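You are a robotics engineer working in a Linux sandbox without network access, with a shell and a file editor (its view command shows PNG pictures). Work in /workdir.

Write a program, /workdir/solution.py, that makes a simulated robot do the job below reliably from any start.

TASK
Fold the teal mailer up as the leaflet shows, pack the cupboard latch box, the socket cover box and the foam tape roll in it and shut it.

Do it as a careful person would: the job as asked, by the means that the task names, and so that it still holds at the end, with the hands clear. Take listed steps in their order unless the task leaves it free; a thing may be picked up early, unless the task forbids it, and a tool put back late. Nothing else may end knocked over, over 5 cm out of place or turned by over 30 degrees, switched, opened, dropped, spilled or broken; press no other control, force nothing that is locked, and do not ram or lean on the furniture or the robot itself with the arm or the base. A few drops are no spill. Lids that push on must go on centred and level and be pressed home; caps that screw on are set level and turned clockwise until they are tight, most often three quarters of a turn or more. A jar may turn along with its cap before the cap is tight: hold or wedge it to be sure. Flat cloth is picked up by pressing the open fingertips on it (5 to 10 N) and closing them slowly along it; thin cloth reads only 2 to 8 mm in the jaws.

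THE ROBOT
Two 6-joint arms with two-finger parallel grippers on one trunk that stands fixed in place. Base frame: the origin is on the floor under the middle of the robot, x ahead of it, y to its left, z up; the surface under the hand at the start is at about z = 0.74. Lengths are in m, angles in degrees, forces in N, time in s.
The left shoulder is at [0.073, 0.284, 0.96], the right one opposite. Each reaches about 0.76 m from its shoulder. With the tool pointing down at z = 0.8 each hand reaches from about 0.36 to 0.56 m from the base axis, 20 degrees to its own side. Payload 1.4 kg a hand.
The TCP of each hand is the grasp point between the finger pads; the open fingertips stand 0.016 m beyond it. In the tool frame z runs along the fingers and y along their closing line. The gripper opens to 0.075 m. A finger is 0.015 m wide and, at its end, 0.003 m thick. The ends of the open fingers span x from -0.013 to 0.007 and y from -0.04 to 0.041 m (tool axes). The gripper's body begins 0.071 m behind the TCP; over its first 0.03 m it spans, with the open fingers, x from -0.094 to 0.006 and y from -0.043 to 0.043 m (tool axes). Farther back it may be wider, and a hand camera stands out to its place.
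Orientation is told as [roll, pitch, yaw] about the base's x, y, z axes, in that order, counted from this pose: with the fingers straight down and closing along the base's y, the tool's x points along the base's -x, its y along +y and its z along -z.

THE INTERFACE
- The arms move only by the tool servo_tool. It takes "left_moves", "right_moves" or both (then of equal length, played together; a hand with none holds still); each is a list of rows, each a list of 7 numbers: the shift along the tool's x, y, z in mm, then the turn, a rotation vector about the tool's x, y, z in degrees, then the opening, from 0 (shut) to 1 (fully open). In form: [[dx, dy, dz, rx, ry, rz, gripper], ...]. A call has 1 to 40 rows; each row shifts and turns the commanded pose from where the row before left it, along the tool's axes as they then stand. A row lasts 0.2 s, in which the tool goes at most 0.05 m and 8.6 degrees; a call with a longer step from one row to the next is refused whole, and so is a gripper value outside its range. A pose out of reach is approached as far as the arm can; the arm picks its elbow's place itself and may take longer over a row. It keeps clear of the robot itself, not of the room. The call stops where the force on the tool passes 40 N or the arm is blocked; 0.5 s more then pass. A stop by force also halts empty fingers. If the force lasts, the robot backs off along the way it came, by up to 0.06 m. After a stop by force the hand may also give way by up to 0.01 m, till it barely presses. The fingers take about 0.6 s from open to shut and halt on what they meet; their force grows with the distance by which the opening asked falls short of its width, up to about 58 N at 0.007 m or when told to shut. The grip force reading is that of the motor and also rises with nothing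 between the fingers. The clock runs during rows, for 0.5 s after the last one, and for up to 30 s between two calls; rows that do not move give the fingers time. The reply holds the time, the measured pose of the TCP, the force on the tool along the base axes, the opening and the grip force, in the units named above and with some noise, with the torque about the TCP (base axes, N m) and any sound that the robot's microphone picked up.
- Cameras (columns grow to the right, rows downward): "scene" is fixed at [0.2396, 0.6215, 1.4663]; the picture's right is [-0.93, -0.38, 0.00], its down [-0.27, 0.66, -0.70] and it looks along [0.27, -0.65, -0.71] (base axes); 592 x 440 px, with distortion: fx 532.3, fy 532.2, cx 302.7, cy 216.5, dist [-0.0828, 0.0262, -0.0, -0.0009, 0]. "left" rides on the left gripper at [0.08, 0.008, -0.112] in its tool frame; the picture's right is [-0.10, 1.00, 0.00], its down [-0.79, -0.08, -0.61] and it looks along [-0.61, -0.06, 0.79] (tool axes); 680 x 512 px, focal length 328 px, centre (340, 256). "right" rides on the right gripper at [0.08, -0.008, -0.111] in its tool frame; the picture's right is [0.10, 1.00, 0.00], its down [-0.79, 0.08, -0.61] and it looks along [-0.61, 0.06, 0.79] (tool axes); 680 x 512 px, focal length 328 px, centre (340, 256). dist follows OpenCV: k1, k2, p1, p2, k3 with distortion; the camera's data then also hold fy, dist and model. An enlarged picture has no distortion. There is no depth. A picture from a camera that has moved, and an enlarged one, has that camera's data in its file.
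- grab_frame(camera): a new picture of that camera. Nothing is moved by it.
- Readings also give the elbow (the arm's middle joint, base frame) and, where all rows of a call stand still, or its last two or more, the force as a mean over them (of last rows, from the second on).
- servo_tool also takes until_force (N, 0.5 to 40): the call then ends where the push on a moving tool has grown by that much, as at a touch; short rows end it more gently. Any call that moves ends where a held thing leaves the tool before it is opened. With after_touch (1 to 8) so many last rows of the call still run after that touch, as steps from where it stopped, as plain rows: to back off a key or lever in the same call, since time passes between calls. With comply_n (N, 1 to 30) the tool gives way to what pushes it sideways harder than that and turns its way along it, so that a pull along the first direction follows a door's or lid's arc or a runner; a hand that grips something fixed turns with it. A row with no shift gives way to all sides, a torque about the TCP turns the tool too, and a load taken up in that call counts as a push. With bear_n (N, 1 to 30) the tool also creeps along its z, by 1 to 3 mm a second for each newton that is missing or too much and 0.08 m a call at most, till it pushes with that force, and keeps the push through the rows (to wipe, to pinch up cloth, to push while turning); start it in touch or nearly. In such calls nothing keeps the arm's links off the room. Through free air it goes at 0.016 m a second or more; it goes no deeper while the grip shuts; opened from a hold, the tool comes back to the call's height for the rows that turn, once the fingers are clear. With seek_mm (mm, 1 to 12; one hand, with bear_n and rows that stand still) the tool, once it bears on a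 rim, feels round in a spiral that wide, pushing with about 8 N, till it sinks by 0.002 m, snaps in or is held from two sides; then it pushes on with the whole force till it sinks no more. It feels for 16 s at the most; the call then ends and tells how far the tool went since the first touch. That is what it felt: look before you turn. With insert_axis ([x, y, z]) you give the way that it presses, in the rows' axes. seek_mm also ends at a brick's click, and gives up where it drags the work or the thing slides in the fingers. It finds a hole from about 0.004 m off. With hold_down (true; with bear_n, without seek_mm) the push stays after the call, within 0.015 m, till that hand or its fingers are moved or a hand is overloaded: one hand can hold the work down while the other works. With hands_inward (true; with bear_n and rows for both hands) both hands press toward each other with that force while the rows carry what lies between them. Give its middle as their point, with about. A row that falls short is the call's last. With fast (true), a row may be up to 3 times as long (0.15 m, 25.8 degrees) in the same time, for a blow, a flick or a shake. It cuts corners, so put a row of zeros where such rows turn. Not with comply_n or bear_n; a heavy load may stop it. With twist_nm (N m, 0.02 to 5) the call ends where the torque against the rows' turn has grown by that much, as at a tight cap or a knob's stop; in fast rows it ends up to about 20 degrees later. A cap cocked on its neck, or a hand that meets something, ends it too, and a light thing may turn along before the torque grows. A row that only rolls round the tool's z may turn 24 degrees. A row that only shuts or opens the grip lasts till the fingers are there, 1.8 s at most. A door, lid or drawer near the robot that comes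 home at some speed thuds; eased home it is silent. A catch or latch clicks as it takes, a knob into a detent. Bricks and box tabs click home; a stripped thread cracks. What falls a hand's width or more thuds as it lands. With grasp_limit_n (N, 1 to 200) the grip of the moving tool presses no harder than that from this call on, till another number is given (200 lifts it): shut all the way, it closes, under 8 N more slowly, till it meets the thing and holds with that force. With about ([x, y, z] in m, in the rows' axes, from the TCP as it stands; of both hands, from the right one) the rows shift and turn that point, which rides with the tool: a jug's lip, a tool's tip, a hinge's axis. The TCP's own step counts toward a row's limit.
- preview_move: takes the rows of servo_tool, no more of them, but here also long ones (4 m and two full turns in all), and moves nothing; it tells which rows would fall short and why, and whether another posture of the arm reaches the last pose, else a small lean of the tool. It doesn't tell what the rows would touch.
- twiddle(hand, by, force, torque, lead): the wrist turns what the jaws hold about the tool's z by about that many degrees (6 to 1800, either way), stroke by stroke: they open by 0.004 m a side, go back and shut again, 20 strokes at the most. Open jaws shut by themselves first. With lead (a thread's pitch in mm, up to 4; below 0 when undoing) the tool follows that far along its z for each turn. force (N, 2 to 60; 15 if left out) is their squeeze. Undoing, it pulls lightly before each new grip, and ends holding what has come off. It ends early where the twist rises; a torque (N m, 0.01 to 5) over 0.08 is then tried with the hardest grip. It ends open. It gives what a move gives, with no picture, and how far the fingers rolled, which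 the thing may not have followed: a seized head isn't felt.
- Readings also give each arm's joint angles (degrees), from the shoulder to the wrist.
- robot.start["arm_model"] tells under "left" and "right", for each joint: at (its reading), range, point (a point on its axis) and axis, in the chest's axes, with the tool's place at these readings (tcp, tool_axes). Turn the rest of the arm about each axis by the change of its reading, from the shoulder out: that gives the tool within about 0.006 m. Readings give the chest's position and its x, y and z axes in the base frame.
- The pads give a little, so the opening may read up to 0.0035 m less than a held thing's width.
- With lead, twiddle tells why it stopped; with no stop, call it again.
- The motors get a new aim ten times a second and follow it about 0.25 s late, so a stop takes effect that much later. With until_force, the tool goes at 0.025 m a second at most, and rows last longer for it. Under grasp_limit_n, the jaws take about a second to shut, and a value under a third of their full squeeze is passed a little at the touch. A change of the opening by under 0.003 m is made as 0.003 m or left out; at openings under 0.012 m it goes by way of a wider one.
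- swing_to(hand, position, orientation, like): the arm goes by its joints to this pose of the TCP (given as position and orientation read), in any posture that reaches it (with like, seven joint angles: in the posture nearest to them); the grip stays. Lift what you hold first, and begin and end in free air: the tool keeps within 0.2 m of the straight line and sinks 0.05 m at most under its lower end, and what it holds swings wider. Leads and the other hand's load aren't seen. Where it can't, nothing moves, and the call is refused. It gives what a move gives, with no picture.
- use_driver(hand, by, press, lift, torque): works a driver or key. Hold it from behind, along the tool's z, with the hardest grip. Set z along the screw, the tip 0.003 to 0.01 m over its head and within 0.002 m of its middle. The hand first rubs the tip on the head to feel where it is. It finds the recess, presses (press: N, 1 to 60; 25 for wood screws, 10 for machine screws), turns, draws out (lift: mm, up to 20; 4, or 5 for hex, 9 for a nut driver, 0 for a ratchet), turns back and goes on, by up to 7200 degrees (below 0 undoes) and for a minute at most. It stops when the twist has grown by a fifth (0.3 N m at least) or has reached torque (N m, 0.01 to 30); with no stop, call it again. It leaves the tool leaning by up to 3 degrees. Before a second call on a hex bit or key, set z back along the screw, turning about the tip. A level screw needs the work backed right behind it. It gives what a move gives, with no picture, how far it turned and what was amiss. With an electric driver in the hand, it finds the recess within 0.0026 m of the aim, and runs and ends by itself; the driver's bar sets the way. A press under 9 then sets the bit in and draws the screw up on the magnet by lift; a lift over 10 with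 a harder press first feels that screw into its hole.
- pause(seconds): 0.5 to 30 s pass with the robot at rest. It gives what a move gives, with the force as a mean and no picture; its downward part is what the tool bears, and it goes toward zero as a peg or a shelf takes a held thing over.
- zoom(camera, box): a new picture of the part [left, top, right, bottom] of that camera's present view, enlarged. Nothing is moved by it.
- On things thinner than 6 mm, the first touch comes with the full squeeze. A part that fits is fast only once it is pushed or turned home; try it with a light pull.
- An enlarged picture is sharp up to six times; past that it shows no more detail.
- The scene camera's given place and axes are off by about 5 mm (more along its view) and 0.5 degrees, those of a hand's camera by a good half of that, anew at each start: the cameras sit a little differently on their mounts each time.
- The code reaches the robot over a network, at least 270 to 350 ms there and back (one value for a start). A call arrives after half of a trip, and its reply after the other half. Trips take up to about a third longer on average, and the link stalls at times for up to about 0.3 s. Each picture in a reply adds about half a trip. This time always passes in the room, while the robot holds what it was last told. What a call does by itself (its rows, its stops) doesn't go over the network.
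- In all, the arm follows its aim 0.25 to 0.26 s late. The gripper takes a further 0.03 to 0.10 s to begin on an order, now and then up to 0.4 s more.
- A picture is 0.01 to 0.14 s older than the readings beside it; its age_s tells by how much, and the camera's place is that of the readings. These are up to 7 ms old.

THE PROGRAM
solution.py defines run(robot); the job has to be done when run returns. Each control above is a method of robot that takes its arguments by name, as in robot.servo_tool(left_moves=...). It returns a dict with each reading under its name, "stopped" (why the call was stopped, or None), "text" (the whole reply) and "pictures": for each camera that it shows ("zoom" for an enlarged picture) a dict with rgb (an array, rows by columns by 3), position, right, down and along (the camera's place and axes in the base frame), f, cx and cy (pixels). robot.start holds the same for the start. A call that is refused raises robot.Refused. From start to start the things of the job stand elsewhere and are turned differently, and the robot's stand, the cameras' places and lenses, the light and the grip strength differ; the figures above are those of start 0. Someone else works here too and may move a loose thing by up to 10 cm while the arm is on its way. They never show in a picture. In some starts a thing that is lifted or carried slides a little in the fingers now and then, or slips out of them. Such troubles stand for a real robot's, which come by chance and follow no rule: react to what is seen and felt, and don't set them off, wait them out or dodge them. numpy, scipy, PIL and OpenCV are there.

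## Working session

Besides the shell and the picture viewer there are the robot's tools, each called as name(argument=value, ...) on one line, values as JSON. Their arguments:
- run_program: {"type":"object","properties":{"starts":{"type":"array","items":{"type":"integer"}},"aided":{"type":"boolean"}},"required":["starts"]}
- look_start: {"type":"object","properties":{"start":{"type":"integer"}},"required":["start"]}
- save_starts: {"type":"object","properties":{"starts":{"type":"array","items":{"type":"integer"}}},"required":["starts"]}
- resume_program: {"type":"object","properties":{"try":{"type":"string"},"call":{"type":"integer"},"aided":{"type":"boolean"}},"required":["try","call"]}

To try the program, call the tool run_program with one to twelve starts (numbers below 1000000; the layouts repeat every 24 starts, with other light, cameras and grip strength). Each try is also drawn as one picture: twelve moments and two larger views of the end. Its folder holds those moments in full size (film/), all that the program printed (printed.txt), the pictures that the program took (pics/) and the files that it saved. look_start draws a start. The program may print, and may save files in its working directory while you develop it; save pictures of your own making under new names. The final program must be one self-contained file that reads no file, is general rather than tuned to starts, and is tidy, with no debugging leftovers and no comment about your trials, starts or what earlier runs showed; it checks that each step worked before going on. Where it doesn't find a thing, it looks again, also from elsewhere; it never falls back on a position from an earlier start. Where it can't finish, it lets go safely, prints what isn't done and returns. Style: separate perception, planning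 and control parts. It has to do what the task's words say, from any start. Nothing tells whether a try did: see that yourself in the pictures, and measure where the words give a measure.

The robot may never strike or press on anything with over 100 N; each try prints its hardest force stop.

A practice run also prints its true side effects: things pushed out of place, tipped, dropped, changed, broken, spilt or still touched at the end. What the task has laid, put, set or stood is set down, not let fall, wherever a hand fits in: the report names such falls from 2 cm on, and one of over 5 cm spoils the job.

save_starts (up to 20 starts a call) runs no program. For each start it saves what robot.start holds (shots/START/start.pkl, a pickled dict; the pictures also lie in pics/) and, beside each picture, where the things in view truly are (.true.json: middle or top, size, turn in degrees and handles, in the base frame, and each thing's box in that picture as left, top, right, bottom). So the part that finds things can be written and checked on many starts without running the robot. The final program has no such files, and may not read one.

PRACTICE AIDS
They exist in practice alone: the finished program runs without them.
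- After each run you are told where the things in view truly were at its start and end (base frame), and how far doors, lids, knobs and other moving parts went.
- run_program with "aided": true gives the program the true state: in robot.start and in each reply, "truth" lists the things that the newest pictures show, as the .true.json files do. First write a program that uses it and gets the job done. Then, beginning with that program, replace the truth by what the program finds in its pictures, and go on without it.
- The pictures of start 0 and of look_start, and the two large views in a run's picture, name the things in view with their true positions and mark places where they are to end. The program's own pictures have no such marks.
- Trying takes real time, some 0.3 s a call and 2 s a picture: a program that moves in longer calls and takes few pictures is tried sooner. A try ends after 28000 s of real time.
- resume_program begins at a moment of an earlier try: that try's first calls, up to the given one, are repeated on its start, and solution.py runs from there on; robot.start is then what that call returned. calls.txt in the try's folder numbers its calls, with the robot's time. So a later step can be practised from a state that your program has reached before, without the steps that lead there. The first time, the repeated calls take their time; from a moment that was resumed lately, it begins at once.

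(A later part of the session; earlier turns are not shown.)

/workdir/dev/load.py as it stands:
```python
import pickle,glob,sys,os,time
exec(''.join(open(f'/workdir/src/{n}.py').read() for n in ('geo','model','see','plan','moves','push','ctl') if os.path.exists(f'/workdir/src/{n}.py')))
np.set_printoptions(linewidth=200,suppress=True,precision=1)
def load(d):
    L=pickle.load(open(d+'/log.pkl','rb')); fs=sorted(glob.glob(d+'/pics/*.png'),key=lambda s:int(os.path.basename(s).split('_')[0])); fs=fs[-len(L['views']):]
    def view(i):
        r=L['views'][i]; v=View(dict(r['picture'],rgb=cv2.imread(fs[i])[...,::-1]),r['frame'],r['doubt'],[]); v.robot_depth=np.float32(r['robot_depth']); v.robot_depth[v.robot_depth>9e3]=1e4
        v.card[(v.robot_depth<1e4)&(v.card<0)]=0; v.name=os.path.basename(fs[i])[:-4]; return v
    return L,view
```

```bash
cd /workdir; cat src/moves.py; cat src/model.py
```

```text
# ======================================================================= planning: the folding moves
# Paths are in the mailer's frame and written for the left hand.

FRONT, SIDE, BACK = 90.0, 0.0, -90.0  # yaws at which the hand's closing line points outward
FLAT = Mailer([0, 0, 0])
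ROLLED_BEFORE = 62.0  # a side strip whose two outer creases are bent by more in all has been rolled and has sprung back


def moved_by(point, shift):
    return Waypoint(shifted(point.tool, shift), opening=point.opening)


def on_panel(mailer, name, point):
    """A point of the flat blank as it is carried by its panel, and the normal of the panel's inner face."""
    frame = mailer.local[PANEL[name]]
    return apply(frame, point), frame[:3, 2]


class Stroke:
    """The outer fingertip at work in an upright plane through the mailer, pointing inward by tilt."""

    def __init__(self, yaw, aside, tilt, opening=0.0):
        self.plane, self.aside, self.rotation, self.opening = turn("z", yaw), aside, lean(0, -tilt), opening

    def at(self, out, height, inward=0.0, down=0.0):
        tool = pose(self.plane) @ fingertip((self.aside, out, height), self.rotation, self.opening / 2)
        return Waypoint(tool, self.plane @ (0, -inward, -down), self.opening)

    def arc(self, hinge, radius, angle, onward=0.0, squeeze=0.0, down=0.0):
        """On a panel that is folded up by angle, pushing it onward and toward its hinge."""
        cos, sin = cos_sin(angle)
        inward, downward = squeeze * cos + onward * sin, squeeze * sin - onward * cos + down
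        return self.at(hinge + radius * cos, radius * sin, inward, downward)


def base_hold(spot, rotation, force):
    over, on = fingertip((*spot, 15), rotation), fingertip((*spot, 2), rotation)
    return [Waypoint(backed(over, 105), opening=0), Waypoint(over), Waypoint(on), Waypoint(on, (0, 0, -force))]


def top_hold():
    over, near, on = (fingertip((-15, 87.5, z), turn("z", 10) @ lean(0, -55)) for z in (95, 82, 76))
    return [Waypoint(shifted(over, (0, 62, 25)), opening=0), *map(Waypoint, (over, near, on)),
            Waypoint(on, (0, -3, -20))]


HOLDS = {"from the lid's side": base_hold((12, 25), lean(-90, -15, -28), 24),
         "from the front": base_hold((-18, -15), lean(90, 10, 20), 20),
         "inside": base_hold((7, 38), turn("x", -8) @ lean(0, 0, 31), 26),
         "on the side wall": top_hold()}


def lift_front(aside):
    """The front wall's edge rides up on a finger pad that is pressed against it: way in, lift, way out."""
    pad, under = Stroke(FRONT, aside, 14, 40), Stroke(FRONT, aside, 35, 40)
    return ([pad.at(138, 60), pad.at(138, 10)],
            [pad.at(137, 0, 0, 5), pad.at(126, 0, 0, 5), pad.at(124, 0, 8, 5), pad.at(121, 0, 16, 5),
             pad.at(121, 0, 16)]
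            + [pad.arc(HALF_X, 67, angle, min(5, 0.27 * angle) + 1.5, 16) for angle in (10, 18, 26, 36)],
            [pad.at(113, 36), pad.at(140, 30), under.at(142, 15)])


def hook_front():
    under = Stroke(FRONT, -30, 35, 40)
    return ([under.at(142, 15), under.at(140, 2), under.at(120, 2)]
            + [under.arc(HALF_X, 60, angle, min(3, 0.2 * angle)) for angle in (12, 30, 45, 60)]
            + [under.arc(HALF_X, 60, 40), under.at(135, 40)])


def fold_front():
    tip = Stroke(FRONT, -25, 48)
    return ([tip.at(140, 30), tip.at(135, 10)]
            + [tip.arc(HALF_X, 58, angle, min(3.5, 0.1 * angle)) for angle in np.linspace(10, 130, 9)],
            [tip.arc(HALF_X, 60, angle) for angle in (110, 90, 65)] + [tip.at(120, 70), tip.at(110, 130)])


def lift_edge(yaw, aside, hinge, edge, squeeze, top):
    """The same for a long run of panels; it ends with the shut fingers before the lifted edge."""
    pad, tip = Stroke(yaw, aside, 12, 40), Stroke(yaw, aside, 55)
    radius = edge - hinge - 2.5
    cos, sin = cos_sin(top)
    return ([pad.at(edge + 12, 60), pad.at(edge + 12, 10)],
            [pad.at(edge + 11, 0, 0, 5), pad.at(edge, 0, 0, 5), pad.at(edge - 1, 0, squeeze + 2, 5),
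             pad.at(edge - 1, 0, squeeze)]
            + [pad.arc(hinge, radius - 0.3 * angle, angle, 1.5, squeeze) for angle in np.linspace(5, top, 5)],
            [pad.at(hinge + radius * cos + 10, radius * sin - 12), pad.at(edge + 24, radius * sin - 20),
             tip.at(edge + 24, 30)])


def lift_lid(aside):
    return lift_edge(BACK, aside, HALF_X, LID_END, 7, 29)


def lift_strip(aside):
    return lift_edge(SIDE, aside, HALF_Y, STRIP_END, 6, 25)


def swing_lid():
    """The lid goes up by its flap and bends the back wall so far that the fingers get behind it: swing, way out."""
    tip, low = Stroke(BACK, -10, 55), Stroke(BACK, -10, 70)
    return ([tip.at(320, 30), tip.at(312, 7), tip.at(290, 7)]
            + [tip.arc(HALF_X, 224, angle, 1) for angle in range(5, 96, 10)],
            [tip.arc(HALF_X, 224, angle) for angle in (80, 60, 42)] + [low.at(215, 70)])


def fold_back():
    """The lid comes to lie on the arm that holds the base, which takes the bend out of its crease: fold, way out."""
    low = Stroke(BACK, -10, 70)
    return ([low.at(215, 70), low.at(135, 32)]
            + [low.arc(HALF_X, 58, angle, min(3.5, 0.1 * (angle - 30))) for angle in (35, 50, 65, 80, 95, 110, 122)],
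            [low.arc(HALF_X, 58, 105), low.arc(HALF_X, 58, 85), low.at(105, 45)])


def overfold(yaw, top):
    """One wall is bent far inward while the other hand braces the wall opposite, ever lower so as to give it room.

    Each part is the path of this hand and of the other: way in, both walls inward, this one alone, way out.
    """
    this, steep, that = Stroke(yaw, -10, 70), Stroke(yaw, -10, 63), Stroke(-yaw, -10, 70)
    inward = [(58, angle, min(3.5, 0.07 * (angle - 60))) for angle in (70, 85, 100, 115, 128)]
    braces = [(52, 116, 2.5), (44, 100, 2), (36, 86, 2), (32, 78, 1.5), (32, 70, 0)]
    return [[[tip.at(105, 45)] for tip in (this, that)],
            [[tip.arc(HALF_X, *spot) for spot in inward] for tip in (this, that)],
            [[this.arc(HALF_X, 58, angle, 3, down=(angle - 128) / 2) for angle in (131, 134, 136)]
             + [steep.arc(HALF_X, 58, angle, 2, down=8 + (angle - 140) / 6) for angle in (140, 152, top)],
             [that.arc(HALF_X, *spot) for spot in braces]],
            [[this.arc(HALF_X, 58, *spot) for spot in ((130, 1), (110, 0), (90, 0), (70, 0))] + [this.at(105, 45)],
             [that.arc(HALF_X, *spot) for spot in ((32, 70), (44, 60), (58, 60), (58, 60))] + [that.at(105, 45)]]]


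def wall_pinches(mailer):
    """Tool poses on the front wall, for either hand."""
    spots = {sign: on_panel(mailer, "front", (-96, -28 * sign, CARD / 2))[0] for sign in (1, -1)}
    return [fingertip(spot, lean(90 * sign, 0, 90 - mailer["front"])) for sign, spot in spots.items()]


def fold_ear(mailer, wall, top):
    """Way in, fold, way out."""
    name, front = f"left {wall} ear", wall == "front"

    def at(angle, force=0.0, off=0.0):
        point, normal = on_panel(mailer.but({name: angle}), name, (-74 if front else 74, 131, -4 - off))
        point[2] = np.interp(angle, (30, 90, 147), (19, 24, 20))
        yaw = np.interp(angle, (0, 90, 145), (10, 15, 22) if front else (3, 18, 35))
        return Waypoint(fingertip(point, turn("z", yaw) @ lean(0, -62)), force * normal, 0)

    first = min(0, mailer[name])
    start = at(first, off=25 if front else 14)
    return ([moved_by(start, (0, 55, 25)), start],
            [at(angle, min(2.7, 0.15 * (angle - first))) for angle in np.linspace(first, top, 11)],
            [at(angle) for angle in (top - 20, top - 40, 85)]
            + [moved_by(at(70), shift) for shift in ((0, 30, 5), (0, 70, 25))])


def straighten(mailer, wall):
    """A nudge from behind, under the lid's wing, stands the front or back wall upright: way in, nudge, way out."""
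    sign, yaw, tilt, height = (-1, 15, 60, 48) if wall == "front" else (1, 10, 74, 41)
    clear = 24 + (56 if wall == "front" else 80) * np.tan(np.radians(min(38, 90 - mailer[wall])))

    def at(off, y, lift=0.0, push=0.0):
        rotation = turn("z", np.interp(off, (20, 50), (yaw, yaw if wall == "back" else 0))) @ lean(0, -tilt)
        tool = fingertip((sign * (HALF_X + off), y, height + lift), rotation)
        return Waypoint(tool, (-sign * push * 48 / height, 0, 0), 0)

    return ([at(clear + 5, 150, 15), at(clear, 80)],
            [at(22, 80, push=1), at(7.5, 80, push=4)],
            [at(32, 80), at(37, 150, 15)])


def on_strip(outer, rolled, radius, height):
    top = min(0.7 * rolled, 88)
    folds = {"left outer": outer, "left top": top, "left inner": rolled - top}
    return on_panel(FLAT.but(folds), "left inner", (0, 173.2 + radius, height))


def swing_strip(slope):
    """The jaws take the edge, at a slope over the hinge, and swing the strip up taut: way in, swing, way out."""
    def at(angle, opening, radius=134, pull=0.0):
        cos, sin = cos_sin(angle)
        rotation = turn("x", -min(62, 90 - angle)) @ lean(0, 0, 18)
        tool = fingertip((-12, HALF_Y + radius * cos, radius * sin), rotation, opening / 2)
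        return Waypoint(tool, (0, pull * cos, pull * sin), opening)

    under, taken = max(3, slope - 8), max(26, slope + 2)
    return ([at(under + 7, 45, 180), at(under - 0.5, 45, 165), at(under, 45), at((under + taken) / 2, 45),
             at(taken, 12)],
            [at(angle, 0, pull=np.interp(angle, (40, 80), (5, 1.5))) for angle in np.linspace(taken + 2, 86, 8)],
            [at(angle, 0) for angle in (70, 55)] + [at(50, 30), at(48, 30, 185)])


def raise_strip(outer):
    """From under the slanting strip until the outer wall stands; the jaws open on the way."""
    def at(angle, radius=13, force=2.0):
        tilt, opening = np.interp(angle, (40, 60, 88), (60, 55, 45)), np.interp(angle, (50, 88), (0, 60))
        point, normal = on_strip(angle, 0, radius, -3)
        tool = fingertip(point, turn("x", -tilt) @ lean(0, 0, angle / 6), -opening / 2)
        return Waypoint(tool, force * normal, opening)

    first = min(outer - 16, 40)
    rising = [at(angle) for angle in (30, 40, 50, 60, 70, 80, 88) if angle > first]
    return [at(first, 100, 0), at(first, force=0), *rising]


def rolling(rolled, loose):
    """The inner finger has rolled the strip so far over and down; the outer one comes to lie on the outer wall.

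    The finger begins close to the creases, so that the first of them is the first to give way.
    """
    tilt = np.interp(rolled, (0, 40, 90, 120, 150, 175), (45, 42, 32, 18, 8, 0))
    radius = np.interp(rolled, (0, 40, 60, 100, 150), (13, 16, 25, 44, 52))
    point, normal = on_strip(91, rolled, radius, -1)
    point[0] = np.interp(rolled, (100, 160), (0, 26))
    outside = HALF_Y + CARD / 2 + min(loose, np.interp(rolled, (40, 70, 100, 130, 170, 180), (40, 20, 5, 2, 0, -1.4)))
    opening = min(OPEN, (outside - point[1]) / cos_sin(tilt)[0])
    rotation = turn("x", -tilt) @ lean(0, 0, np.interp(rolled, (0, 90, 160), (15, 33, 42)))
    push = 130 / (radius + 7) * normal * (0, rolled < 100, 1)
    return Waypoint(fingertip(point, rotation, -opening / 2), push, opening)


def roll_strip(rolled):
    """A strip that has been rolled before has soft creases; the outer finger then stays on its wall all the way."""
    begun, loose = (0, 40) if rolled < ROLLED_BEFORE else (min(max(55, rolled - 25), 90), 1)
    return [rolling(angle, loose) for angle in (0, 20, 40, 55, *range(70, 181, 10)) if angle >= begun]


def straddle_strip(outer):
    """The open fingers go astride a strip that has sprung back, and the outer one stands its wall up again."""
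    def at(angle, force):
        point, normal = on_panel(FLAT.but({"left outer": angle}), "left outer", (0, HALF_Y + 62, 0))
        rotation = turn("x", -np.interp(angle, (50, 91), (66, 52))) @ lean(0, 0, np.interp(angle, (50, 91), (12, 22)))
        return Waypoint(fingertip(point, rotation, OPEN / 2), force * normal, OPEN)

    first = at(outer - 10, 0)
    return [first._replace(tool=backed(first.tool, 70)), first] + [at(angle, 2) for angle in np.linspace(outer, 91, 5)]


def press_strip(opening, force=0.0, above=0.0):
    """The jaws guide the rolled wall while the edge of the palm bears on its top."""
    rotation = lean(0, 0, 42)
    tool = pose(rotation, (-36, HALF_Y + CARD / 2 - opening / 2, WALL + CARD + above) - rotation @ PALM_EDGE)
    return Waypoint(tool, (0, 0, -force), opening, PALM_EDGE)


def packing_path(level):
    """A thing held squarely goes in from the side, clear of the lid, and down onto a level: way in, lowering."""
    def at(x, y, z):
        return Waypoint(fingertip((x, y, z + GRASP_HEIGHT), lean(-90, 0, 3)))

    return ([at(-25, 150, 105), at(-15, 0, 95), at(2, 0, 85)],
            [at(2, 0, level + 10), at(2, 0, level), at(2, 0, level)._replace(push=(0, 0, -2))])


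OVER_TRAY = Waypoint(fingertip((-8, 20, 95), lean(-90, 0, 3)))


def lid_frame(mailer, angle=None):
    """Takes points of the lid as it stands upright on the upright back wall to where they are."""
    mailer = mailer if angle is None else mailer.but({"lid": angle})
    return mailer.local[PANEL["lid"]] @ inverse(FLAT.but({"back": 90}).local[PANEL["lid"]])


FLAP_HINGE = np.array([HALF_X, 0, CARD / 2 + WALL + LID])


def lid_pinch(mailer):
    return lid_frame(mailer) @ fingertip((HALF_X, 62, 148), lean(90, -52))


def flap_pinch(mailer):
    flap = lid_frame(mailer) @ about(FLAP_HINGE, "y", -mailer["flap"])
    return flap @ fingertip(FLAP_HINGE + (0, 58, 42), lean(90, -55))


def behind_flap(mailer, angle, off=0.0):
    """The shut fingers behind the tuck flap, with a push of 1 N."""
    frame, (cos, sin) = lid_frame(mailer), cos_sin(angle)
    off += CARD / 2 + 14 * np.tan(np.radians(max(0, 30 - angle)))
    point = apply(frame, FLAP_HINGE + (off * cos - 52 * sin, 25, 52 * cos + off * sin))
    tool = fingertip(point, lean(0, 0, 35), 0, np.interp(angle, (60, 130), (6, 3)))
    return Waypoint(tool, frame[:3, :3] @ (-cos, 0, -sin), 0)


def fold_wing(mailer, top):
    """One finger sweeps the wing round; the other then closes on the lid's back: way in, fold, way out."""
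    frame = lid_frame(mailer)

    def at(angle, force=0.0, off=0.0):
        cos, sin = cos_sin(angle)
        off += CARD / 2 + 18 * np.tan(np.radians(max(0, 20 - angle)))
        x = HALF_X - 46 * sin + off * cos + np.interp(angle, (70, 110), (3, 0))
        opening = min(OPEN, HALF_X + 2 - x) if angle > 90 else OPEN
        tool = frame @ fingertip((x, 82.2 + 46 * cos + off * sin, 130), lean(90, -52), opening / 2, 4)
        return Waypoint(tool, frame[:3, :3] @ (-force * cos, -force * sin, 0), opening)

    angles = (*range(0, 151, 15), 160, top)
    return ([moved_by(at(0, off=15), (0, 50, 20)), at(0, off=15)],
            [at(angle, np.interp(angle, (0, 15, 100, 140), (0, 2.5, 2.5, 0))) for angle in angles],
            [at(angle) for angle in (145, 130, 110, 90, 75)] + [moved_by(at(75), (0, 60, 25))])


def astride_lid(mailer, lid, flap, force, opening=None):
    """One finger bends the flap inward with that force; the other lies on the lid's back if no opening is given."""
    frame, (cos, sin) = lid_frame(mailer, lid), cos_sin(flap)
    pitch = np.interp(lid, (5, 35, 60), (3, 8, 26))
    rotation = lean(-90, -np.interp(lid + mailer["back"], (85, 100, 128), (42, 24, 5)), pitch)
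    point = apply(frame, FLAP_HINGE + (CARD / 2 * cos - 47 * sin, -10, 47 * cos + CARD / 2 * sin))
    push = frame[:3, :3] @ (-force * cos, 0, -force * sin)
    if opening is None:
        back, normal = apply(frame, FLAP_HINGE + (CARD / 2, 0, 0)), frame[:3, 0]
        opening = (back - point) @ normal / (rotation[:, 1] @ normal) + 2
        push = push - normal * np.interp(lid, (10, 30), (0.5, 1.5))
    across = -opening / 2 - np.interp(flap + lid - pitch, (80, 110), (3, 0))
    return Waypoint(fingertip(point, rotation, across, 5), push, opening)


def open_lid(mailer, goal):
    """The shut fingers reach under the flap from the side and bend the lid back: way in, bend, way out."""
    def at(lid, y, off, force=0.0):
        frame = lid_frame(mailer, lid) @ about(FLAP_HINGE, "y", -mailer["flap"])
        rotation = turn("z", np.interp(lid, (0, 30), (15, 0))) @ lean(0, -np.interp(lid, (10, 50), (50, 70)))
        return Waypoint(fingertip(apply(frame, FLAP_HINGE + (-off, y, 22)), rotation), force * frame[:3, 0], 0)

    now, after = mailer["lid"], min(mailer["lid"], 30)
    return ([moved_by(at(now, 150, 22), (0, 0, 25)), at(now, 95, 22), at(now, 62, 22)],
            [at(lid, 62, 5, 1.5) for lid in np.linspace(now, goal, 6)],
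            [at(lid, 62, 18) for lid in np.linspace(goal, after, 3)]
            + [at(after, 95, 22), moved_by(at(after, 150, 22), (0, 0, 25))])


def on_lid(mailer, lid, radius):
    """The rear finger on the lid's back, with a push of 1 N."""
    frame = lid_frame(mailer, lid)
    rotation = lean(-90, -5, np.interp(lid, (62, 66, 76, 90), (26, 15, 2, -4)))
    point = apply(frame, (HALF_X + CARD / 2, -10, CARD / 2 + WALL + radius))
    return Waypoint(fingertip(point, rotation, 32.5, 5), -frame[:3, 0], 65)

# ======================================================================= the mailer
# Its frame: origin on the table under the middle of the base, X toward the lid, Y to the left.

CARD = 3.0
HALF_X = 54.0       # hinges of the front and back walls
HALF_Y = 93.3       # hinges of the outer side walls
WALL = 73.0         # height of the walls
LID = 104.6
LID_END = 298.0     # free edge of the tuck flap on the flat blank
STRIP_END = 244.0   # free edge of an inner wall on the flat blank
SIDES = {"left": 1, "right": -1}


def mirrored(half):
    return half + [(x, -y) for x, y in half[::-1]]


def cut_panels():
    """name: (parent, a point on the hinge, direction away from it, outline) on the flat blank."""
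    notch = [(-126.5 + 11 * np.sin(a), 11 * np.cos(a)) for a in np.radians([60, 30, 0])]
    panels = {
        "base": (None, (0, 0), (1, 0), mirrored([(-54, 90.3), (-53, 93.3), (53, 93.3), (54, 90.3)])),
        "front": ("base", (-54, 0), (-1, 0), [(-115.5, 0)] + mirrored(notch + [(-126.5, 90.3), (-54, 90.3)])),
        "back": ("base", (54, 0), (1, 0), mirrored([(54, 90.3), (127, 90.3)])),
        "lid": ("back", (127, 0), (1, 0), mirrored([(127, 82.2), (231.6, 82.2)])),
        "flap": ("lid", (231.6, 0), (1, 0),
                 mirrored([(231.6, 77.5), (276, 77.5), (284.4, 75.8), (291.5, 71), (296.3, 64), (298, 55.5)])),
    }
    ear = [(57.3, 90), (57.3, 136.8), (61.3, 140.8), (109.3, 140.8), (123.3, 116.5), (124.7, 90)]
    wing = [(129.3, 82.2), (132.7, 97), (140.7, 113.8), (155, 129.5), (174, 145.8), (202.7, 145.8), (224.7, 82.2)]
    for side, sign in SIDES.items():
        for name, parent, hinge, outline in (
            ("front ear", "front", 90, [(-x, y) for x, y in ear]),
            ("back ear", "back", 90, ear),
            ("outer", "base", 93.3, [(-54, 93.3), (-55.5, 97), (-55.5, 166.3), (55.5, 166.3), (55.5, 97), (54, 93.3)]),
            ("top", f"{side} outer", 166.3, [(-51.3, 166.3), (-51.3, 173.2), (51.3, 173.2), (51.3, 166.3)]),
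            ("inner", f"{side} top", 173.2, [(-51.3, 173.2), (-48.3, 243.8), (48.3, 243.8), (51.3, 173.2)]),
            ("wing", "lid", 82.2, wing),
        ):
            panels[f"{side} {name}"] = (parent, (0, sign * hinge), (0, sign), [(x, sign * y) for x, y in outline])
    return panels


PANELS = cut_panels()
PANEL = {name: index for index, name in enumerate(PANELS)}
PARENTS = [PANEL.get(panel[0]) for panel in PANELS.values()]
HINGE_POINTS = np.array([(*panel[1], CARD / 2) for panel in PANELS.values()])
HINGE_AXES = np.array([(panel[2][1], -panel[2][0], 0.0) for panel in PANELS.values()])
BOUNDS = np.array([[(*np.min(panel[3], 0), 0), (*np.max(panel[3], 0), CARD)] for panel in PANELS.values()])


def carrying_hinges():
    """For each panel, the panels whose hinges carry it."""
    carried = np.eye(len(PANELS), dtype=bool)
    for index, parent in enumerate(PARENTS[1:], 1):
        carried[index] |= carried[parent]
    return carried


def panel_chart():
    """Picture of the flat blank at 1 mm a pixel, holding each panel's index and -1 beside it."""
    chart = np.full((900, 900), -1, np.int16)
    for index, panel in enumerate(PANELS.values()):
        cv2.fillPoly(chart, [np.int32(np.round(8 * (np.array(panel[3]) + 450)))], index, shift=3)
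    return chart


HINGES = generators(HINGE_POINTS, HINGE_AXES)
CARRIED_BY = carrying_hinges()
CHART = panel_chart()


def chart_at(chart, x, y):
    return chart[np.clip(y + 450.5, 0, 899).astype(int), np.clip(x + 450.5, 0, 899).astype(int)]


class Mailer:
    """Where the mailer stands ("x", "y", "yaw") and how far each panel is folded up from its parent."""

    KEYS = {key: index for index, key in enumerate(["x", "y", "yaw", *list(PANELS)[1:]])}

    def __init__(self, values):
        self.values = np.pad(np.array(values, float), (0, len(self.KEYS) - len(values)))
        self.place = on_table(*self.values[:3])
        self.local = turned(HINGES, np.r_[0, self.values[3:]])
        for index, parent in enumerate(PARENTS[1:], 1):
            self.local[index] = self.local[parent] @ self.local[index]
        self.frames = self.place @ self.local

    def __getitem__(self, key):
        return self.values[self.KEYS[key]]

    def but(self, changes):
        values = self.values.copy()
        for key, value in changes.items():
            values[self.KEYS[key]] = value
        return Mailer(values)

    def at(self, place):
        return self.but({"x": place[0, 3], "y": place[1, 3], "yaw": heading(place)})

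    def in_panels(self, points):
        """Points of the base frame as seen from each panel, in the coordinates of the flat blank."""
        return (points - self.frames[:, None, :3, 3]) @ self.frames[:, :3, :3]

    def distance(self, points):
        local = self.in_panels(points)
        outside = np.maximum(np.maximum(BOUNDS[:, :1] - local, local - BOUNDS[:, 1:]), 0)
        return np.sqrt((outside ** 2).sum(-1).min())


# ======================================================================= the robot's body

OPEN = 75.0         # full opening of a gripper
TIP = 16.0          # the fingertips stand this far beyond the TCP
FINGERTIPS = (0.0, 0.0, TIP)
PALM_EDGE = (6.0, 0.0, -71.0)


def lattice(*ranges):
    axes = np.meshgrid(*(np.linspace(*spread) for spread in ranges), indexing="ij")
    return np.stack(axes, -1).reshape(-1, len(ranges))


FINGER = np.array([(x, y, TIP - depth) for depth in (0, 6, 14, 24, 36, 48, 61, 74, 87)
                   for x in np.linspace(6, -7 - depth, 2 + depth // 16) for y in (0, min(28, 3 + 0.38 * depth))])
GRIPPER = [lattice((-94, 6, 6), (-45, 45, 6), (-71, -101, 2)), lattice((-76, -12, 4), (-32, 32, 4), (-115, -190, 4))]
HAND_CAMERA = [lattice((65, 100, 2), (-24, 24, 3), (-100, -140, 3)), lattice((0, 60, 4), (-12, 12, 2), (-118, -130, 2))]
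AROUND_LINK = 36 * np.array([unit(corner) for corner in lattice(*[(-1, 1, 3)] * 3) if np.abs(corner).sum() % 2])
SEEN_BY_OWN_CAMERA = (0, 1, 2, 6, 7)  # of the hand's and the links' parts


def hand_parts(tool, width):
    """Convex parts of a hand as clouds of points: two each for the fingers, the gripper and the camera."""
    fingers = [(FINGER + (0, width / 2, 0)) * (1, sign, 1) for sign in (1, -1)]
    return [apply(tool, part) for part in fingers + GRIPPER + HAND_CAMERA]


def link_parts(joints):
    """The same for the upper arm, the forearm and the wrist, from points on the joints' axes."""
    return [(np.linspace(joints[a], joints[b], count)[:, None] + AROUND_LINK).reshape(-1, 3)
            for a, b, count in ((1, 2, 4), (2, 3, 6), (3, 4, 3), (4, 5, 2))]


# ======================================================================= the things to pack


class Item:
    """A thing to pack: its size, with the long side along its own x, and where it was last seen."""

    def __init__(self, name, colour, size, hole=0.0):
        self.name, self.colour, self.size, self.round = name, colour, np.array(size, float), hole > 0
        angles = np.radians(np.arange(0, 361, 15))
        circle, square = np.c_[np.cos(angles), np.sin(angles)], np.array([(1, 1), (-1, 1), (-1, -1), (1, -1)])
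        unit_rim = circle if self.round else square
        rim = unit_rim * self.size[:2] / 2
        self.top = np.vstack([rim, unit_rim * hole / 2]) if self.round else rim
        self.hull = np.vstack([np.c_[rim, np.full(len(rim), z)] for z in (0, self.size[2])])
        self.place = None

    def covers(self, points, margin):
        """Whether points lie within a margin of the thing, seen from above."""
        return np.all(np.abs(apply(inverse(self.place), points)[..., :2]) < self.size[:2] / 2 + margin, -1)

    def distance(self, points):
        local = apply(inverse(self.place), points) - (0, 0, self.size[2] / 2)
        return np.linalg.norm(np.maximum(0, np.abs(local) - self.size / 2), axis=1).min()


def packing_list():
    return [Item("cupboard latch box", "orange", (105, 48, 18)), Item("socket cover box", "blue", (85, 52, 17)),
            Item("foam tape roll", "red", (52, 52, 16), hole=32)]
```

```bash
cd /workdir; ls runs | tail -15; ls runs/077_start133; grep -n "fall short" runs/077_start133/calls.txt | head -5; tail -30 runs/077_start133/calls.txt | cut -c1-260; cat dev/c.py; cat dev/wrap.py
```

```text
076_start91
076_start92
076_start95
077_start121
077_start125
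077_start126
077_start128
077_start129
077_start130
077_start132
077_start133
077_start136
077_start138
077_start141
077_start142
calls.txt
film
film.png
pics
printed.txt
solution.py
291 406.5 s grab_frame
292 407.1 s preview_move
293 410.8 s servo_tool
294 411.1 s grab_frame
295 411.8 s preview_move
296 416.5 s servo_tool
297 416.8 s grab_frame
298 417.5 s preview_move
299 422.1 s servo_tool
300 422.4 s grab_frame
301 423.1 s preview_move
302 425.8 s servo_tool
303 426.1 s grab_frame
304 426.8 s preview_move
305 429.2 s servo_tool
306 429.6 s preview_move
307 431.0 s servo_tool
308 431.5 s grab_frame
309 432.1 s preview_move
310 436.7 s servo_tool
311 437.8 s swing_to
312 438.2 s grab_frame
313 438.8 s preview_move
314 442.9 s servo_tool
315 443.3 s grab_frame
316 443.9 s preview_move
317 446.6 s servo_tool
318 447.0 s grab_frame
319 447.7 s preview_move
320 450.0 s servo_tool
"""python3 dev/c.py RUN a b : calls with forces and command-read gaps"""
import sys; exec(open('/workdir/dev/load.py').read())
L=pickle.load(open(glob.glob(f'/workdir/runs/{sys.argv[1]}')[0]+'/log.pkl','rb'))
for n,c in L['calls'].items():
    if int(sys.argv[2])<=n<=int(sys.argv[3]):
        r=c['reply']; a=c['args']; s=f"{n} t{r['time']:.0f} "+' '.join(f"{k[0]}{len(v)}" if k.endswith('moves') else f'{k}={v}' for k,v in a.items())
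        for h in HANDS:
            m=c['arms'][h]; R=pose(Rotation.from_euler('xyz',r[h+'_orientation'],degrees=True).as_matrix()@FINGERS_DOWN,1000*np.array(r[h+'_position'])+m['shift'])
            s+=f" | {h[0]} F{np.array(r[h+'_wrist_force']).round()}={np.linalg.norm(r[h+'_wrist_force']):.0f} P{np.linalg.norm(m['push']):.0f} d{(m['command'][:3,3]-R[:3,3]).round()} {gap(m['command'],R)[1]:.0f}° w{1000*r[h+'_width']:.0f}"
        print(s.replace('.',' ').replace('   ',' ').replace('  ',' '),*(['TEXT',r['text']] if len(sys.argv)>4 else []))


# ---- dev wrapper
import pickle, base64, time, traceback, zlib, io
np.set_printoptions(linewidth=200, suppress=True, precision=1)
MOCK = globals().get('MOCK', False); FALLBACK = False; LOOKS = []; VIEWS = []; LINES = []; CALLS = {}; PEEK = (); JOB = None
def say(*a, loud=False):
    line = f"{ROBOT.last['time']:.0f} " + ' '.join(map(str, a)); LINES.append(line)
    if loud or MOCK: print(line)
class Proxy:
    def __init__(self, robot, n=0): self._r = robot; self.n = n; self.start = robot.start; self.Refused = robot.Refused; self.last = robot.start; self.truth = {t['name']: t for t in robot.start.get('truth', [])}; self.fresh = {}
    def __getattr__(self, k):
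        f = getattr(self._r, k)
        def g(**a):
            r = f(**a); self.n += 1; self.last = r if 'time' in r else self.last
            if not MOCK and k in ('servo_tool', 'pause', 'swing_to'): CALLS[self.n] = dict(args=a, reply={x: y for x, y in r.items() if x not in ('pictures', 'truth')}, arms=JOB and {h: dict(command=m.command, aim=m.aim, push=m.push, posture=m.posture, shift=m.shift) for h, m in JOB.rig.arms.items()})
            if k in ('grab_frame', 'zoom', 'preview_move', 'pause') and 'heard' in r.get('text', ''): say('  HEARD in', k, self.n, [l for l in r['text'].splitlines() if 'heard' in l], loud=True)
            if k in ('grab_frame', 'zoom'):
                T = {t['name']: t for t in r.get('truth', [])}; self.truth.update(T); self.fresh.update(T)
            elif k == 'preview_move' and 'short' in r['text']: say('  preview', self.n, r['text'][:150])
            elif k in ('servo_tool', 'swing_to'):
                extra = [l for l in r.get('text', '').split('\n') if l and not l.startswith(('left_', 'right_', 'left joints', 'right joints', 'chest', 'time', 'stops so far'))]
                if extra: say('  ~', self.n, ' | '.join(extra)[:200])
            return r
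        return g
_vinit = View.__init__
def vinit(self, picture, frame, doubt, parts):
    _vinit(self, picture, frame, doubt, parts); self.id = len(VIEWS)
    VIEWS.append(dict(picture={k: v for k, v in picture.items() if k != 'rgb'}, frame=frame, doubt=doubt, robot_depth=np.float16(self.robot_depth), time=ROBOT.last['time'], n=ROBOT.n))
View.__init__ = vinit
NAMES = {'front wall': 'front', 'back wall': 'back', 'lid': 'lid', 'tuck flap': 'flap'}
def short(n): n = n.replace('teal mailer ', ''); return NAMES.get(n, n.replace(' wall top', ' top').replace(' wall', '').replace(' lid wing', ' wing'))
def abbr(n): return n if ' ' not in n else ''.join(w[0] for w in n.split()).upper()
def true_values(T):
    out = {short(n): t['now'] for n, t in T.items() if 'now' in t and n.startswith('teal')}; m = T.get('teal mailer')
    if m:
        yaw = m['yaw'] + 90; ax = [np.degrees(np.arctan2(t['axis'][1], t['axis'][0])) + d for n, d in (('left outer wall', 0), ('right outer wall', 180), ('front wall', -90), ('back wall', 90)) for t in [T.get('teal mailer ' + n)] if t]
        out.update(x=m['centre'][0] * 1000, y=m['centre'][1] * 1000, yaw=yaw + np.sum([wrap(a - yaw) for a in ax if abs(wrap(a - yaw)) < 2]) / (1 + len(ax)))
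    return out
def fmt(d, p=0): return ' '.join(f'{abbr(k)}={v:.{p}f}' for k, v in d.items())
_look = Bench.look; _Trouble = Trouble.__init__
NT = [0]
class Enough(Exception): pass
def tinit(self, *a):
    _Trouble(self, *a); soft = isinstance(self, OutOfReach) or 'left the tool' in a[0]; NT[0] += 0.3 if soft else 1
    say('TROUBLE', ROBOT.n, a[0].split(';')[0].split(' (the')[0][:90], loud=not soft or MOCK)
    if NT[0] > 6 or ROBOT.last['time'] > 1650: raise Enough()
Trouble.__init__ = tinit
_more = Bench.more_views
def more(self, hand):
    for i, v in enumerate(_more(self, hand)):
        if i == 5 and FALLBACK and ROBOT.fresh: return
        yield v
Bench.more_views = more
def look(self, hand, least=2):
    if MOCK: self.spans = {}; return SNAP(self, hand)
    ROBOT.fresh = {}; rec = dict(step=STEP, first=len(VIEWS), guess=self.mailer.values, doubt=self.doubt(), spans=dict(self.spans), least=least, hand=hand); ok = True; t0 = time.process_time()
    try: _look(self, hand, least)
    except Trouble:
        ok = False
        if not (FALLBACK and ROBOT.fresh): raise
    finally:
        T = true_values(ROBOT.fresh); rec.update(last=len(VIEWS), estimate=self.mailer.values, ok=ok, truth=T, cpu=time.process_time() - t0); LOOKS.append(rec)
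    err = {k: self.mailer[k] - v if k in 'xy' else wrap(self.mailer[k] - v) for k, v in T.items()}
    bad = {k: e for k, e in err.items() if abs(e) > {'x': 4, 'y': 4, 'yaw': 2}.get(k, 4)}
    say(f"look#{len(LOOKS)-1} n{ROBOT.n} {hand[0]}{rec['last']-rec['first']} {rec['cpu']:.1f}s", self.mailer.values[:3].round(), fmt({k: T.get(k, self.mailer[k]) for k in rec['spans']}), *(['ERR', fmt(bad)] if bad else []))
    if FALLBACK and T and (not ok or any(abs(e) > {'x': 8, 'y': 8, 'yaw': 4}.get(k, 7) for k, e in err.items())):
        say('  fallback', loud=False); self.room.mailer = self.mailer.but({k: v for k, v in T.items() if not ok or k in bad}); self.spans = {}
Bench.look = look
_sight = Handler.sight
def sight(self, item, hand, radius=150.0):
    if MOCK: return True
    ROBOT.fresh = {}; ok = _sight(self, item, hand, radius); t = ROBOT.fresh.get(item.name)
    say('sight', f'v{len(VIEWS)-1}', item.name[:6], ok, item.place[:2, 3].round(), round(heading(item.place)), *(['err', (item.place[:2, 3] - np.array(t['centre'][:2]) * 1000).round(), 0 if item.round else round((heading(item.place) - t['yaw'] + 90) % 180 - 90), 'z', t['centre'][2]] if t else []))
    return ok
Handler.sight = sight
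def peek(cam, label='', keys=None):
    ROBOT.fresh = {}; JOB.rig.view(cam, (apply(JOB.rig.room.mailer.place, (20, 0, 60)), 200)) if cam == 'scene' else JOB.rig.view(cam); T = true_values(ROBOT.fresh)
    say(f'  peek v{len(VIEWS)-1}', label, fmt({k: T[k] for k in keys if k in T}, 1) if keys else fmt({k: v for k, v in T.items() if abs(v) > 1.5}))
_grip = Rig.grip
def grip(self, hand, opening, limit=200):
    w = _grip(self, hand, opening, limit)
    if opening == 0 and not MOCK: say('  grip', hand, round(w, 1))
    if PEEK and STEP in PEEK and not MOCK: peek(hand)
    return w
Rig.grip = grip
_anchor = Rig.anchor
def anchor(self, hand):
    a = self[hand]; g = np.round(gap(a.command, a.read), 1); f = a.adrift; _anchor(self, hand); say('  anchor', ROBOT.n, hand[0], f, g, '->', np.round(gap(a.command, a.read), 1), a.adrift)
Rig.anchor = anchor
_move = Rig.move
def move(self, paths, *a, **k):
    _move(self, paths, *a, **k)
    for h in paths:
        lag = self[h].lag
        if np.linalg.norm(lag) > 9 and not MOCK and self.room.mailer:
            I = inverse(self.room.mailer.place); say('  lag', ROBOT.n, h[0], 'at', apply(I @ self[h].aim, (0, 0, TIP)).round(), 'short by', (I[:3, :3] @ lag).round())
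Rig.move = move
class Saver(pickle.Pickler):
    def persistent_id(self, o): return 'ROBOT' if isinstance(o, Proxy) else o.__name__ if isinstance(o, type) and o.__module__ == Job.__module__ and globals().get(o.__name__) is o else None
class Loader(pickle.Unpickler):
    def persistent_load(self, k): return globals()[k]
def checkpoint(job, name):
    if MOCK: return
    job.rig.wait(0.5); b = io.BytesIO(); Saver(b).dump(job)
    pickle.dump(dict(job=b.getvalue(), n=ROBOT.n, time=ROBOT.last['time'], lp=ROBOT.last['left_position'], next=name), open(f'ck_{name}.pkl', 'wb')); say('CK', name, ROBOT.n)
def begin(robot):
    global ROBOT
    if not CKPT: ROBOT = Proxy(robot); return Job(ROBOT), 0
    ck = min(pickle.loads(zlib.decompress(base64.b64decode(CKPT))), key=lambda c: abs(c['time'] - robot.start['time']) + 100 * np.abs(np.array(c['lp']) - robot.start['left_position']).sum())
    ROBOT = Proxy(robot, ck['n']); job = Loader(io.BytesIO(ck['job'])).load(); job.rig.take(robot.start)
    for a in job.rig.arms.values(): vars(a).setdefault('contact', np.array(FINGERTIPS))
    vars(job.rig.room).setdefault('items', job.handler.items)
    return job, ck['next']
def steps(robot, last=99, before=None, after=None):
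    global STEP, JOB
    job, first = begin(robot); JOB = job
    if MOCK: first = PREPARE(job, first)
    try:
        for STEP, (what, step) in list(enumerate(job.steps()))[first:last + 1]:
            say('==', STEP, what)
            if before: before(job, STEP)
            job.attempt(step); checkpoint(job, STEP + 1)
            if STEP == 0 and 'teal mailer' in ROBOT.truth: T = true_values(ROBOT.truth); say('blank err', [round(float(wrap(job.rig.room.mailer[k] - T[k])), 1) for k in ('x', 'y', 'yaw')])
        if after: after(job)
        say('DONE', loud=True)
    except Exception as e: say('FAILED in', STEP, '' if isinstance(e, (Trouble, Enough)) else traceback.format_exc()[-700:], loud=True)
    if not MOCK:
        open('log.txt', 'w').write('\n'.join(LINES) + '\n'); pickle.dump(dict(calls=CALLS, views=VIEWS, looks=LOOKS, truth=ROBOT.truth), open('log.pkl', 'wb'))
```

```bash
cd /workdir; ls dev; for f in e1 e2 e3 e4 e5; do echo "--- $f"; cat dev/$f.py; done; cat dev/build.py; cat dev/mock.py
```

```text
a.png
b.png
build.py
build.sh
c.py
cal.py
calfit.py
calib_fit.pkl
ck.py
common.py
dbg.py
drags.py
dragsim.py
e1.py
e2.py
e3.py
e4.py
e5.py
eh.py
ends.py
exp1.py
exp2.py
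exp3.py
exp4.py
harness.py
lib0.py
lib1.py
lint.py
load.py
m.py
mkcal.py
mock.py
model0.py
ortho.py
ortho_raw.png
p.py
p.sh
palm.py
parts.py
pnp.py
pushdata.py
pushsim.py
reach.py
reach2.py
selfcol.pkl
sights.py
strb.py
survey.py
survey0.png
survey1.png
survey2.png
survey2.py
survey3.png
t.py
t2.py
t3.py
t4.py
t5.py
t6.py
t7.py
t8.py
t9.py
v.py
wrap.py
--- e1
_play = Bench.play
def play(self, paths, *a, **k):
    h = list(paths)[0]
    _play(self, paths, *a, **k)
    if MOCK: return
    label = f'n{ROBOT.n} w={self.rig[h].width:.1f}/{self.rig[h].opening:.0f} P={np.linalg.norm(self.rig[h].push):.0f} tip={apply(inverse(self.mailer.place) @ self.rig[h].tool, FINGERTIPS).round()}'
    if STEP in (9, 10) and paths[h][-1].contact == PALM_EDGE:
        if self.rig.clicks < 2: peek(h, label, [f'{h} {p}' for p in ('outer', 'top', 'inner', 'front ear', 'back ear')] + ['front', 'back'])
Bench.play = play
def run(robot):
    steps(robot)
--- e2
_play = Bench.play
def play(self, paths, *a, **k):
    h = list(paths)[0]
    _play(self, paths, *a, **k)
    if MOCK: return
    label = f'n{ROBOT.n} w={self.rig[h].width:.1f}/{self.rig[h].opening:.0f} P={np.linalg.norm(self.rig[h].push):.0f} tip={apply(inverse(self.mailer.place) @ self.rig[h].tool, FINGERTIPS).round()}'
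    if STEP in (9, 10) and (paths[h][-1].contact == PALM_EDGE or SKIPPED and h not in self.holds):
        if self.rig.clicks < 2: peek(h, label, [f'{h} {p}' for p in ('outer', 'top', 'inner', 'front ear', 'back ear')] + ['front', 'back', 'lid'])
    elif STEP == 14 and h not in self.holds: peek(h, label, ['lid', 'flap', 'left wing', 'right wing', 'front', 'back'])
Bench.play = play
SKIP = {(0.455, -0.051): 9, (0.295, -0.092): 10, (0.385, 0.077): 9}; SKIPPED = []; WHERE = None
_lock = SideWall.lock
def lock(self):
    if WHERE == STEP and not SKIPPED:
        SKIPPED.append(1); say('SKIP lock', loud=True)
        self.rig.grip(self.hand, 40); self.rig.move({self.hand: [backed(self.rig[self.hand].aim, 110)]}, step=15)
    else: _lock(self)
SideWall.lock = lock
def run(robot):
    global WHERE
    c = [t['centre'][:2] for t in robot.start.get('truth', []) if t['name'] == 'teal mailer']
    WHERE = next((s for p, s in SKIP.items() if c and np.linalg.norm(np.subtract(c[0], p)) < 0.004), None)
    steps(robot)
--- e3
OFF = 6
_send = Rig.send
def send(self, rows, **k):
    n = len(next(iter(rows.values())))
    for first in (range(0, n, 5) if len(rows) == 2 and n > 13 and any(np.any(self[h].push) for h in HANDS) and SPLIT else [None]):
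        _send(self, rows if first is None else {h: r[first:first + 5] for h, r in rows.items()}, **k)
        if len(rows) < 2: continue
        ROBOT.fresh = {}; self.view('scene', (apply(self.room.mailer.place, (20, 0, 60)), 330)); T = ROBOT.fresh; I = inverse(self.room.mailer.place)
        c = T.get('teal mailer', {}).get('centre'); say('base', c and apply(I, 1000 * np.array(c)).round(), fmt({k: v for k, v in true_values(T).items() if k in ('front', 'back', 'lid')}), *[apply(I @ self[h].tool, FINGERTIPS).round()[::2] for h in HANDS], loud=True)
Rig.send = send
SPLIT = False
_set = Folder.set_wall
def set_wall(self, wall, hand, yaw):
    self.room.mailer = self.mailer.at(self.mailer.place @ pose(np.eye(3), (OFF if wall == 'back' else -OFF - 3, 0, 0))); _set(self, wall, hand, yaw)
Folder.set_wall = set_wall
def run(robot):
    steps(robot, 6)
--- e4
def run(robot):
    global STEP, JOB
    job, first = begin(robot); JOB = job; STEP = 3; bench, rig = job.bench, job.rig
    try:
        bench.clear(); bench.look('left', least=3)
        for force, opening, pitch, way in ((5, 0, 0, -1), (10, 0, 0, 1), (10, 0, 0, -1), (6, 60, 0, 1), (12, 60, 0, -1), (6, 0, 25, 1), (6, 0, -20, -1), (16, 0, 0, 1), (16, 0, 0, -1)):
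            m = bench.mailer; before = m.values[:3].copy(); hand = 'right'
            p = apply(m.place, (30, -85, CARD)); rot = lean(0, 0, pitch)
            def at(dx, h=0, f=0): return Waypoint(fingertip(p + (dx, 0, h), rot), (0, 0, -f), opening)
            try:
                rig.travel(hand, at(0, 45).tool, opening)
                rig.move({hand: [at(0, 8), at(0), at(0, 0, force)]}, step=13)
                a = apply(rig[hand].tool, FINGERTIPS)
                rig.move({hand: [at(60 * way, 0, force)]}, step=8, rest=2)
                b = apply(rig[hand].tool, FINGERTIPS)
                t = rig[hand].tool; rig.move({hand: [t, shifted(t, (0, 0, 45))]}, step=13)
                rig.room.mailer = m.at(shifted(m.place, (b - a) * (.6, .6, 0))); bench.look(hand)
                say('drag', force, opening, pitch, way, 'finger', (b - a).round(), 'card under it', (apply(bench.mailer.place, (30, -85, CARD)) - p).round(), 'yaw', round(bench.mailer['yaw'] - before[2], 1), loud=True)
            except Trouble: bench.recover()
    except Exception: say(traceback.format_exc()[-600:], loud=True)
--- e5
def run(robot):
    steps(robot, last=3)
"""python3 dev/build.py exp.py [RUNPREFIX:k ...]"""
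import sys,glob,pickle,base64,py_compile,os,zlib
ck=''
if len(sys.argv)>2:
    cks=[]
    for spec in sys.argv[2:]:
        run,k=spec.split(':')
        for f in sorted(glob.glob(f'runs/{run}/ck_{k}.pkl') or glob.glob(f'runs/{run}*/ck_{k}.pkl')):
            c=pickle.load(open(f,'rb')); cks.append(c); print(f.split('/')[1],'call',c['n'])
    ck=base64.b64encode(zlib.compress(pickle.dumps(cks))).decode()
src=''.join(open(f'src/{n}.py').read() for n in ('geo','model','see','plan','moves','push','ctl','job') if os.path.exists(f'src/{n}.py'))
if sys.argv[1]!='final': src+=f'CKPT={ck!r}\n'+open('dev/wrap.py').read()+open('dev/'+sys.argv[1]).read()
open('solution.py','w').write(src); py_compile.compile('solution.py',doraise=True)
"""offline check of solution.py with a kinematic robot: python3 dev/mock.py START... | ck RUNPREFIX k"""
import sys,pickle,json,os,glob,numpy as np,cv2,types,zlib,base64
M=types.ModuleType('sol'); sys.modules['sol']=M; G=M.__dict__; G['MOCK']=True; exec(compile(open('solution.py').read(),'solution.py','exec'),G); globals().update({k:v for k,v in G.items() if not k.startswith('__')})
EDGE=[170,290,330,240,220,280,220,190,200,210,210,220,330,140,160,190,170,170,300,220,210,220,220,270]
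QUIET='-q' in sys.argv; args=[a for a in sys.argv[1:] if a!='-q']
class Mock:
    class Refused(Exception): pass
    def __init__(s,st):
        s.st=st; s.start=pickle.load(open(f'shots/{st}/start.pkl','rb')); t=json.load(open(f'shots/{st}/pics/000_scene.true.json')); s.T={x['name']:x for x in (t if isinstance(t,list) else t['things'])}; s.t=0; s.w={h:75 for h in HANDS}; s.first=dict(s.start)
    def reply(s,text=''):
        r={'stopped':None,'text':text,'time':round(s.t,1)}
        for h in HANDS:
            a=G['JOB'].rig[h]; T=shifted(a.kinematics.forward(a.posture),-a.shift)
            r[h+'_position']=T[:3,3]/1000; r[h+'_orientation']=Rotation.from_matrix(T[:3,:3]@FINGERS_DOWN).as_euler('xyz',degrees=True); r[h+'_joint angles']=np.insert(a.posture,2,0); r[h+'_width']=(49 if G['STEP'] in(2,11) and a.opening==0 else a.opening)/1000
        return r
    def preview_move(s,**k): assert all(len(m)<=40 for m in k.values()); s.t+=.4; return {'text':'ok'}
    def swing_to(s,**k): s.t+=1; return s.reply()
    def pause(s,seconds): s.t+=seconds; return s.reply()
    def servo_tool(s,left_moves=None,right_moves=None,**k):
        R={h:m for h,m in(('left',left_moves),('right',right_moves)) if m}; n=len(next(iter(R.values()))); s.t+=n*.2+.9; text=''
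        for h,m in R.items():
            if any(np.linalg.norm(r[:3])>50 or np.linalg.norm(r[3:6])>8.6 for r in m): print('   !!! ROW TOO LONG',h,G['STEP'])
            a=G['JOB'].rig[h]
            if G['STEP'] in(9,10) and a.contact[2]<-70 and a.push[2]<-10 and G['JOB'].rig.clicks<2: text='heard: click, click'
        return s.reply(text)
_row=Arm.aim_at; low={}
def row(a,goal,push,opening,c):
    r=_row(a,goal,push,opening,c); job=G['JOB']; o=job.rig[other(a.hand)]; q=a.posture+a.offsets; T,J,_=a.kinematics.chain(q); To,Jo,_=o.kinematics.chain(o.posture+o.offsets)
    P=np.vstack(hand_parts(T,opening)+link_parts(J)[1:]); Q=np.vstack(hand_parts(To,o.opening)+link_parts(Jo)[1:]); m=np.minimum(a.posture-a.kinematics.limits[:,0],a.kinematics.limits[:,1]-a.posture)
    B=np.vstack(hand_parts(T,opening)[2:]); items=[i.distance(P) for i in job.handler.items if i.place is not None and G['STEP'] not in(2,11) and i.place[2,3]<741]
    for k,v,lim in (('arms',cKDTree(Q).query(P)[0].min(),15),(f'J{m.argmin()+1}',m.min(),3),('elbow',q[2],25),('miss',-gap(T,goal)[0],-2),('stand',np.maximum(P[:,0]-165,P[:,2]-900).min(),0),('body',B[:,2].min()-740,8),('item',min(items+[99]),12)):
        if v<lim: key=(G['STEP'],a.hand[0],k); low[key]=min(low.get(key,99),round(v))
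    return r
Arm.aim_at=row
def prepare(job,first):
    if first: return first
    m=G['ROBOT']._r; t=m.T['teal mailer']; room=job.rig.room; room.mailer=Mailer([t['centre'][0]*1000,t['centre'][1]*1000,t['yaw']+90]); p=m.first['pictures']['scene']
    room.table=Table([View(p,camera_frame(p),(1,1),[q for a in job.rig.arms.values() for q in a.parts()])],room.mailer); room.table.front=EDGE[m.st]+8; room.table.left=max(room.table.left,490); room.table.right=min(room.table.right,-490)
    for i in job.handler.items: t=m.T[i.name]; i.place=on_table(t['centre'][0]*1000,t['centre'][1]*1000,t['yaw'])
    G['STEP']=0; job.rig.rest(); return 2
def snap(bench,hand):
    if bench.mailer['back']==4: bench.room.mailer=bench.mailer.but({'back':4.1})
G['PREPARE']=prepare; G['SNAP']=snap
if QUIET: G['say']=lambda *a,loud=False: print('  ',G['ROBOT'].last['time'],*a) if loud else None
if args[0]=='ck':
    for f in sorted(glob.glob(f'runs/{args[1]}*/ck_{args[2]}.pkl')):
        c=pickle.load(open(f,'rb')); G['CKPT']=base64.b64encode(zlib.compress(pickle.dumps([c]))); m=Mock(0); job=G['Loader']; G['ROBOT']=None; G['JOB']=G['Loader'](G['io'].BytesIO(c['job'])).load(); G['STEP']=0; m.t=c['time']; m.start=m.reply(); low.clear(); print(f); G['run'](m); print(low)
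else:
    for st in map(int,args): low.clear(); G['CKPT']=''; print('start',st); G['run'](Mock(st)); print('  ',' '.join(f'{k[0]}{k[1]}:{k[2]}={v}' for k,v in low.items()))
```

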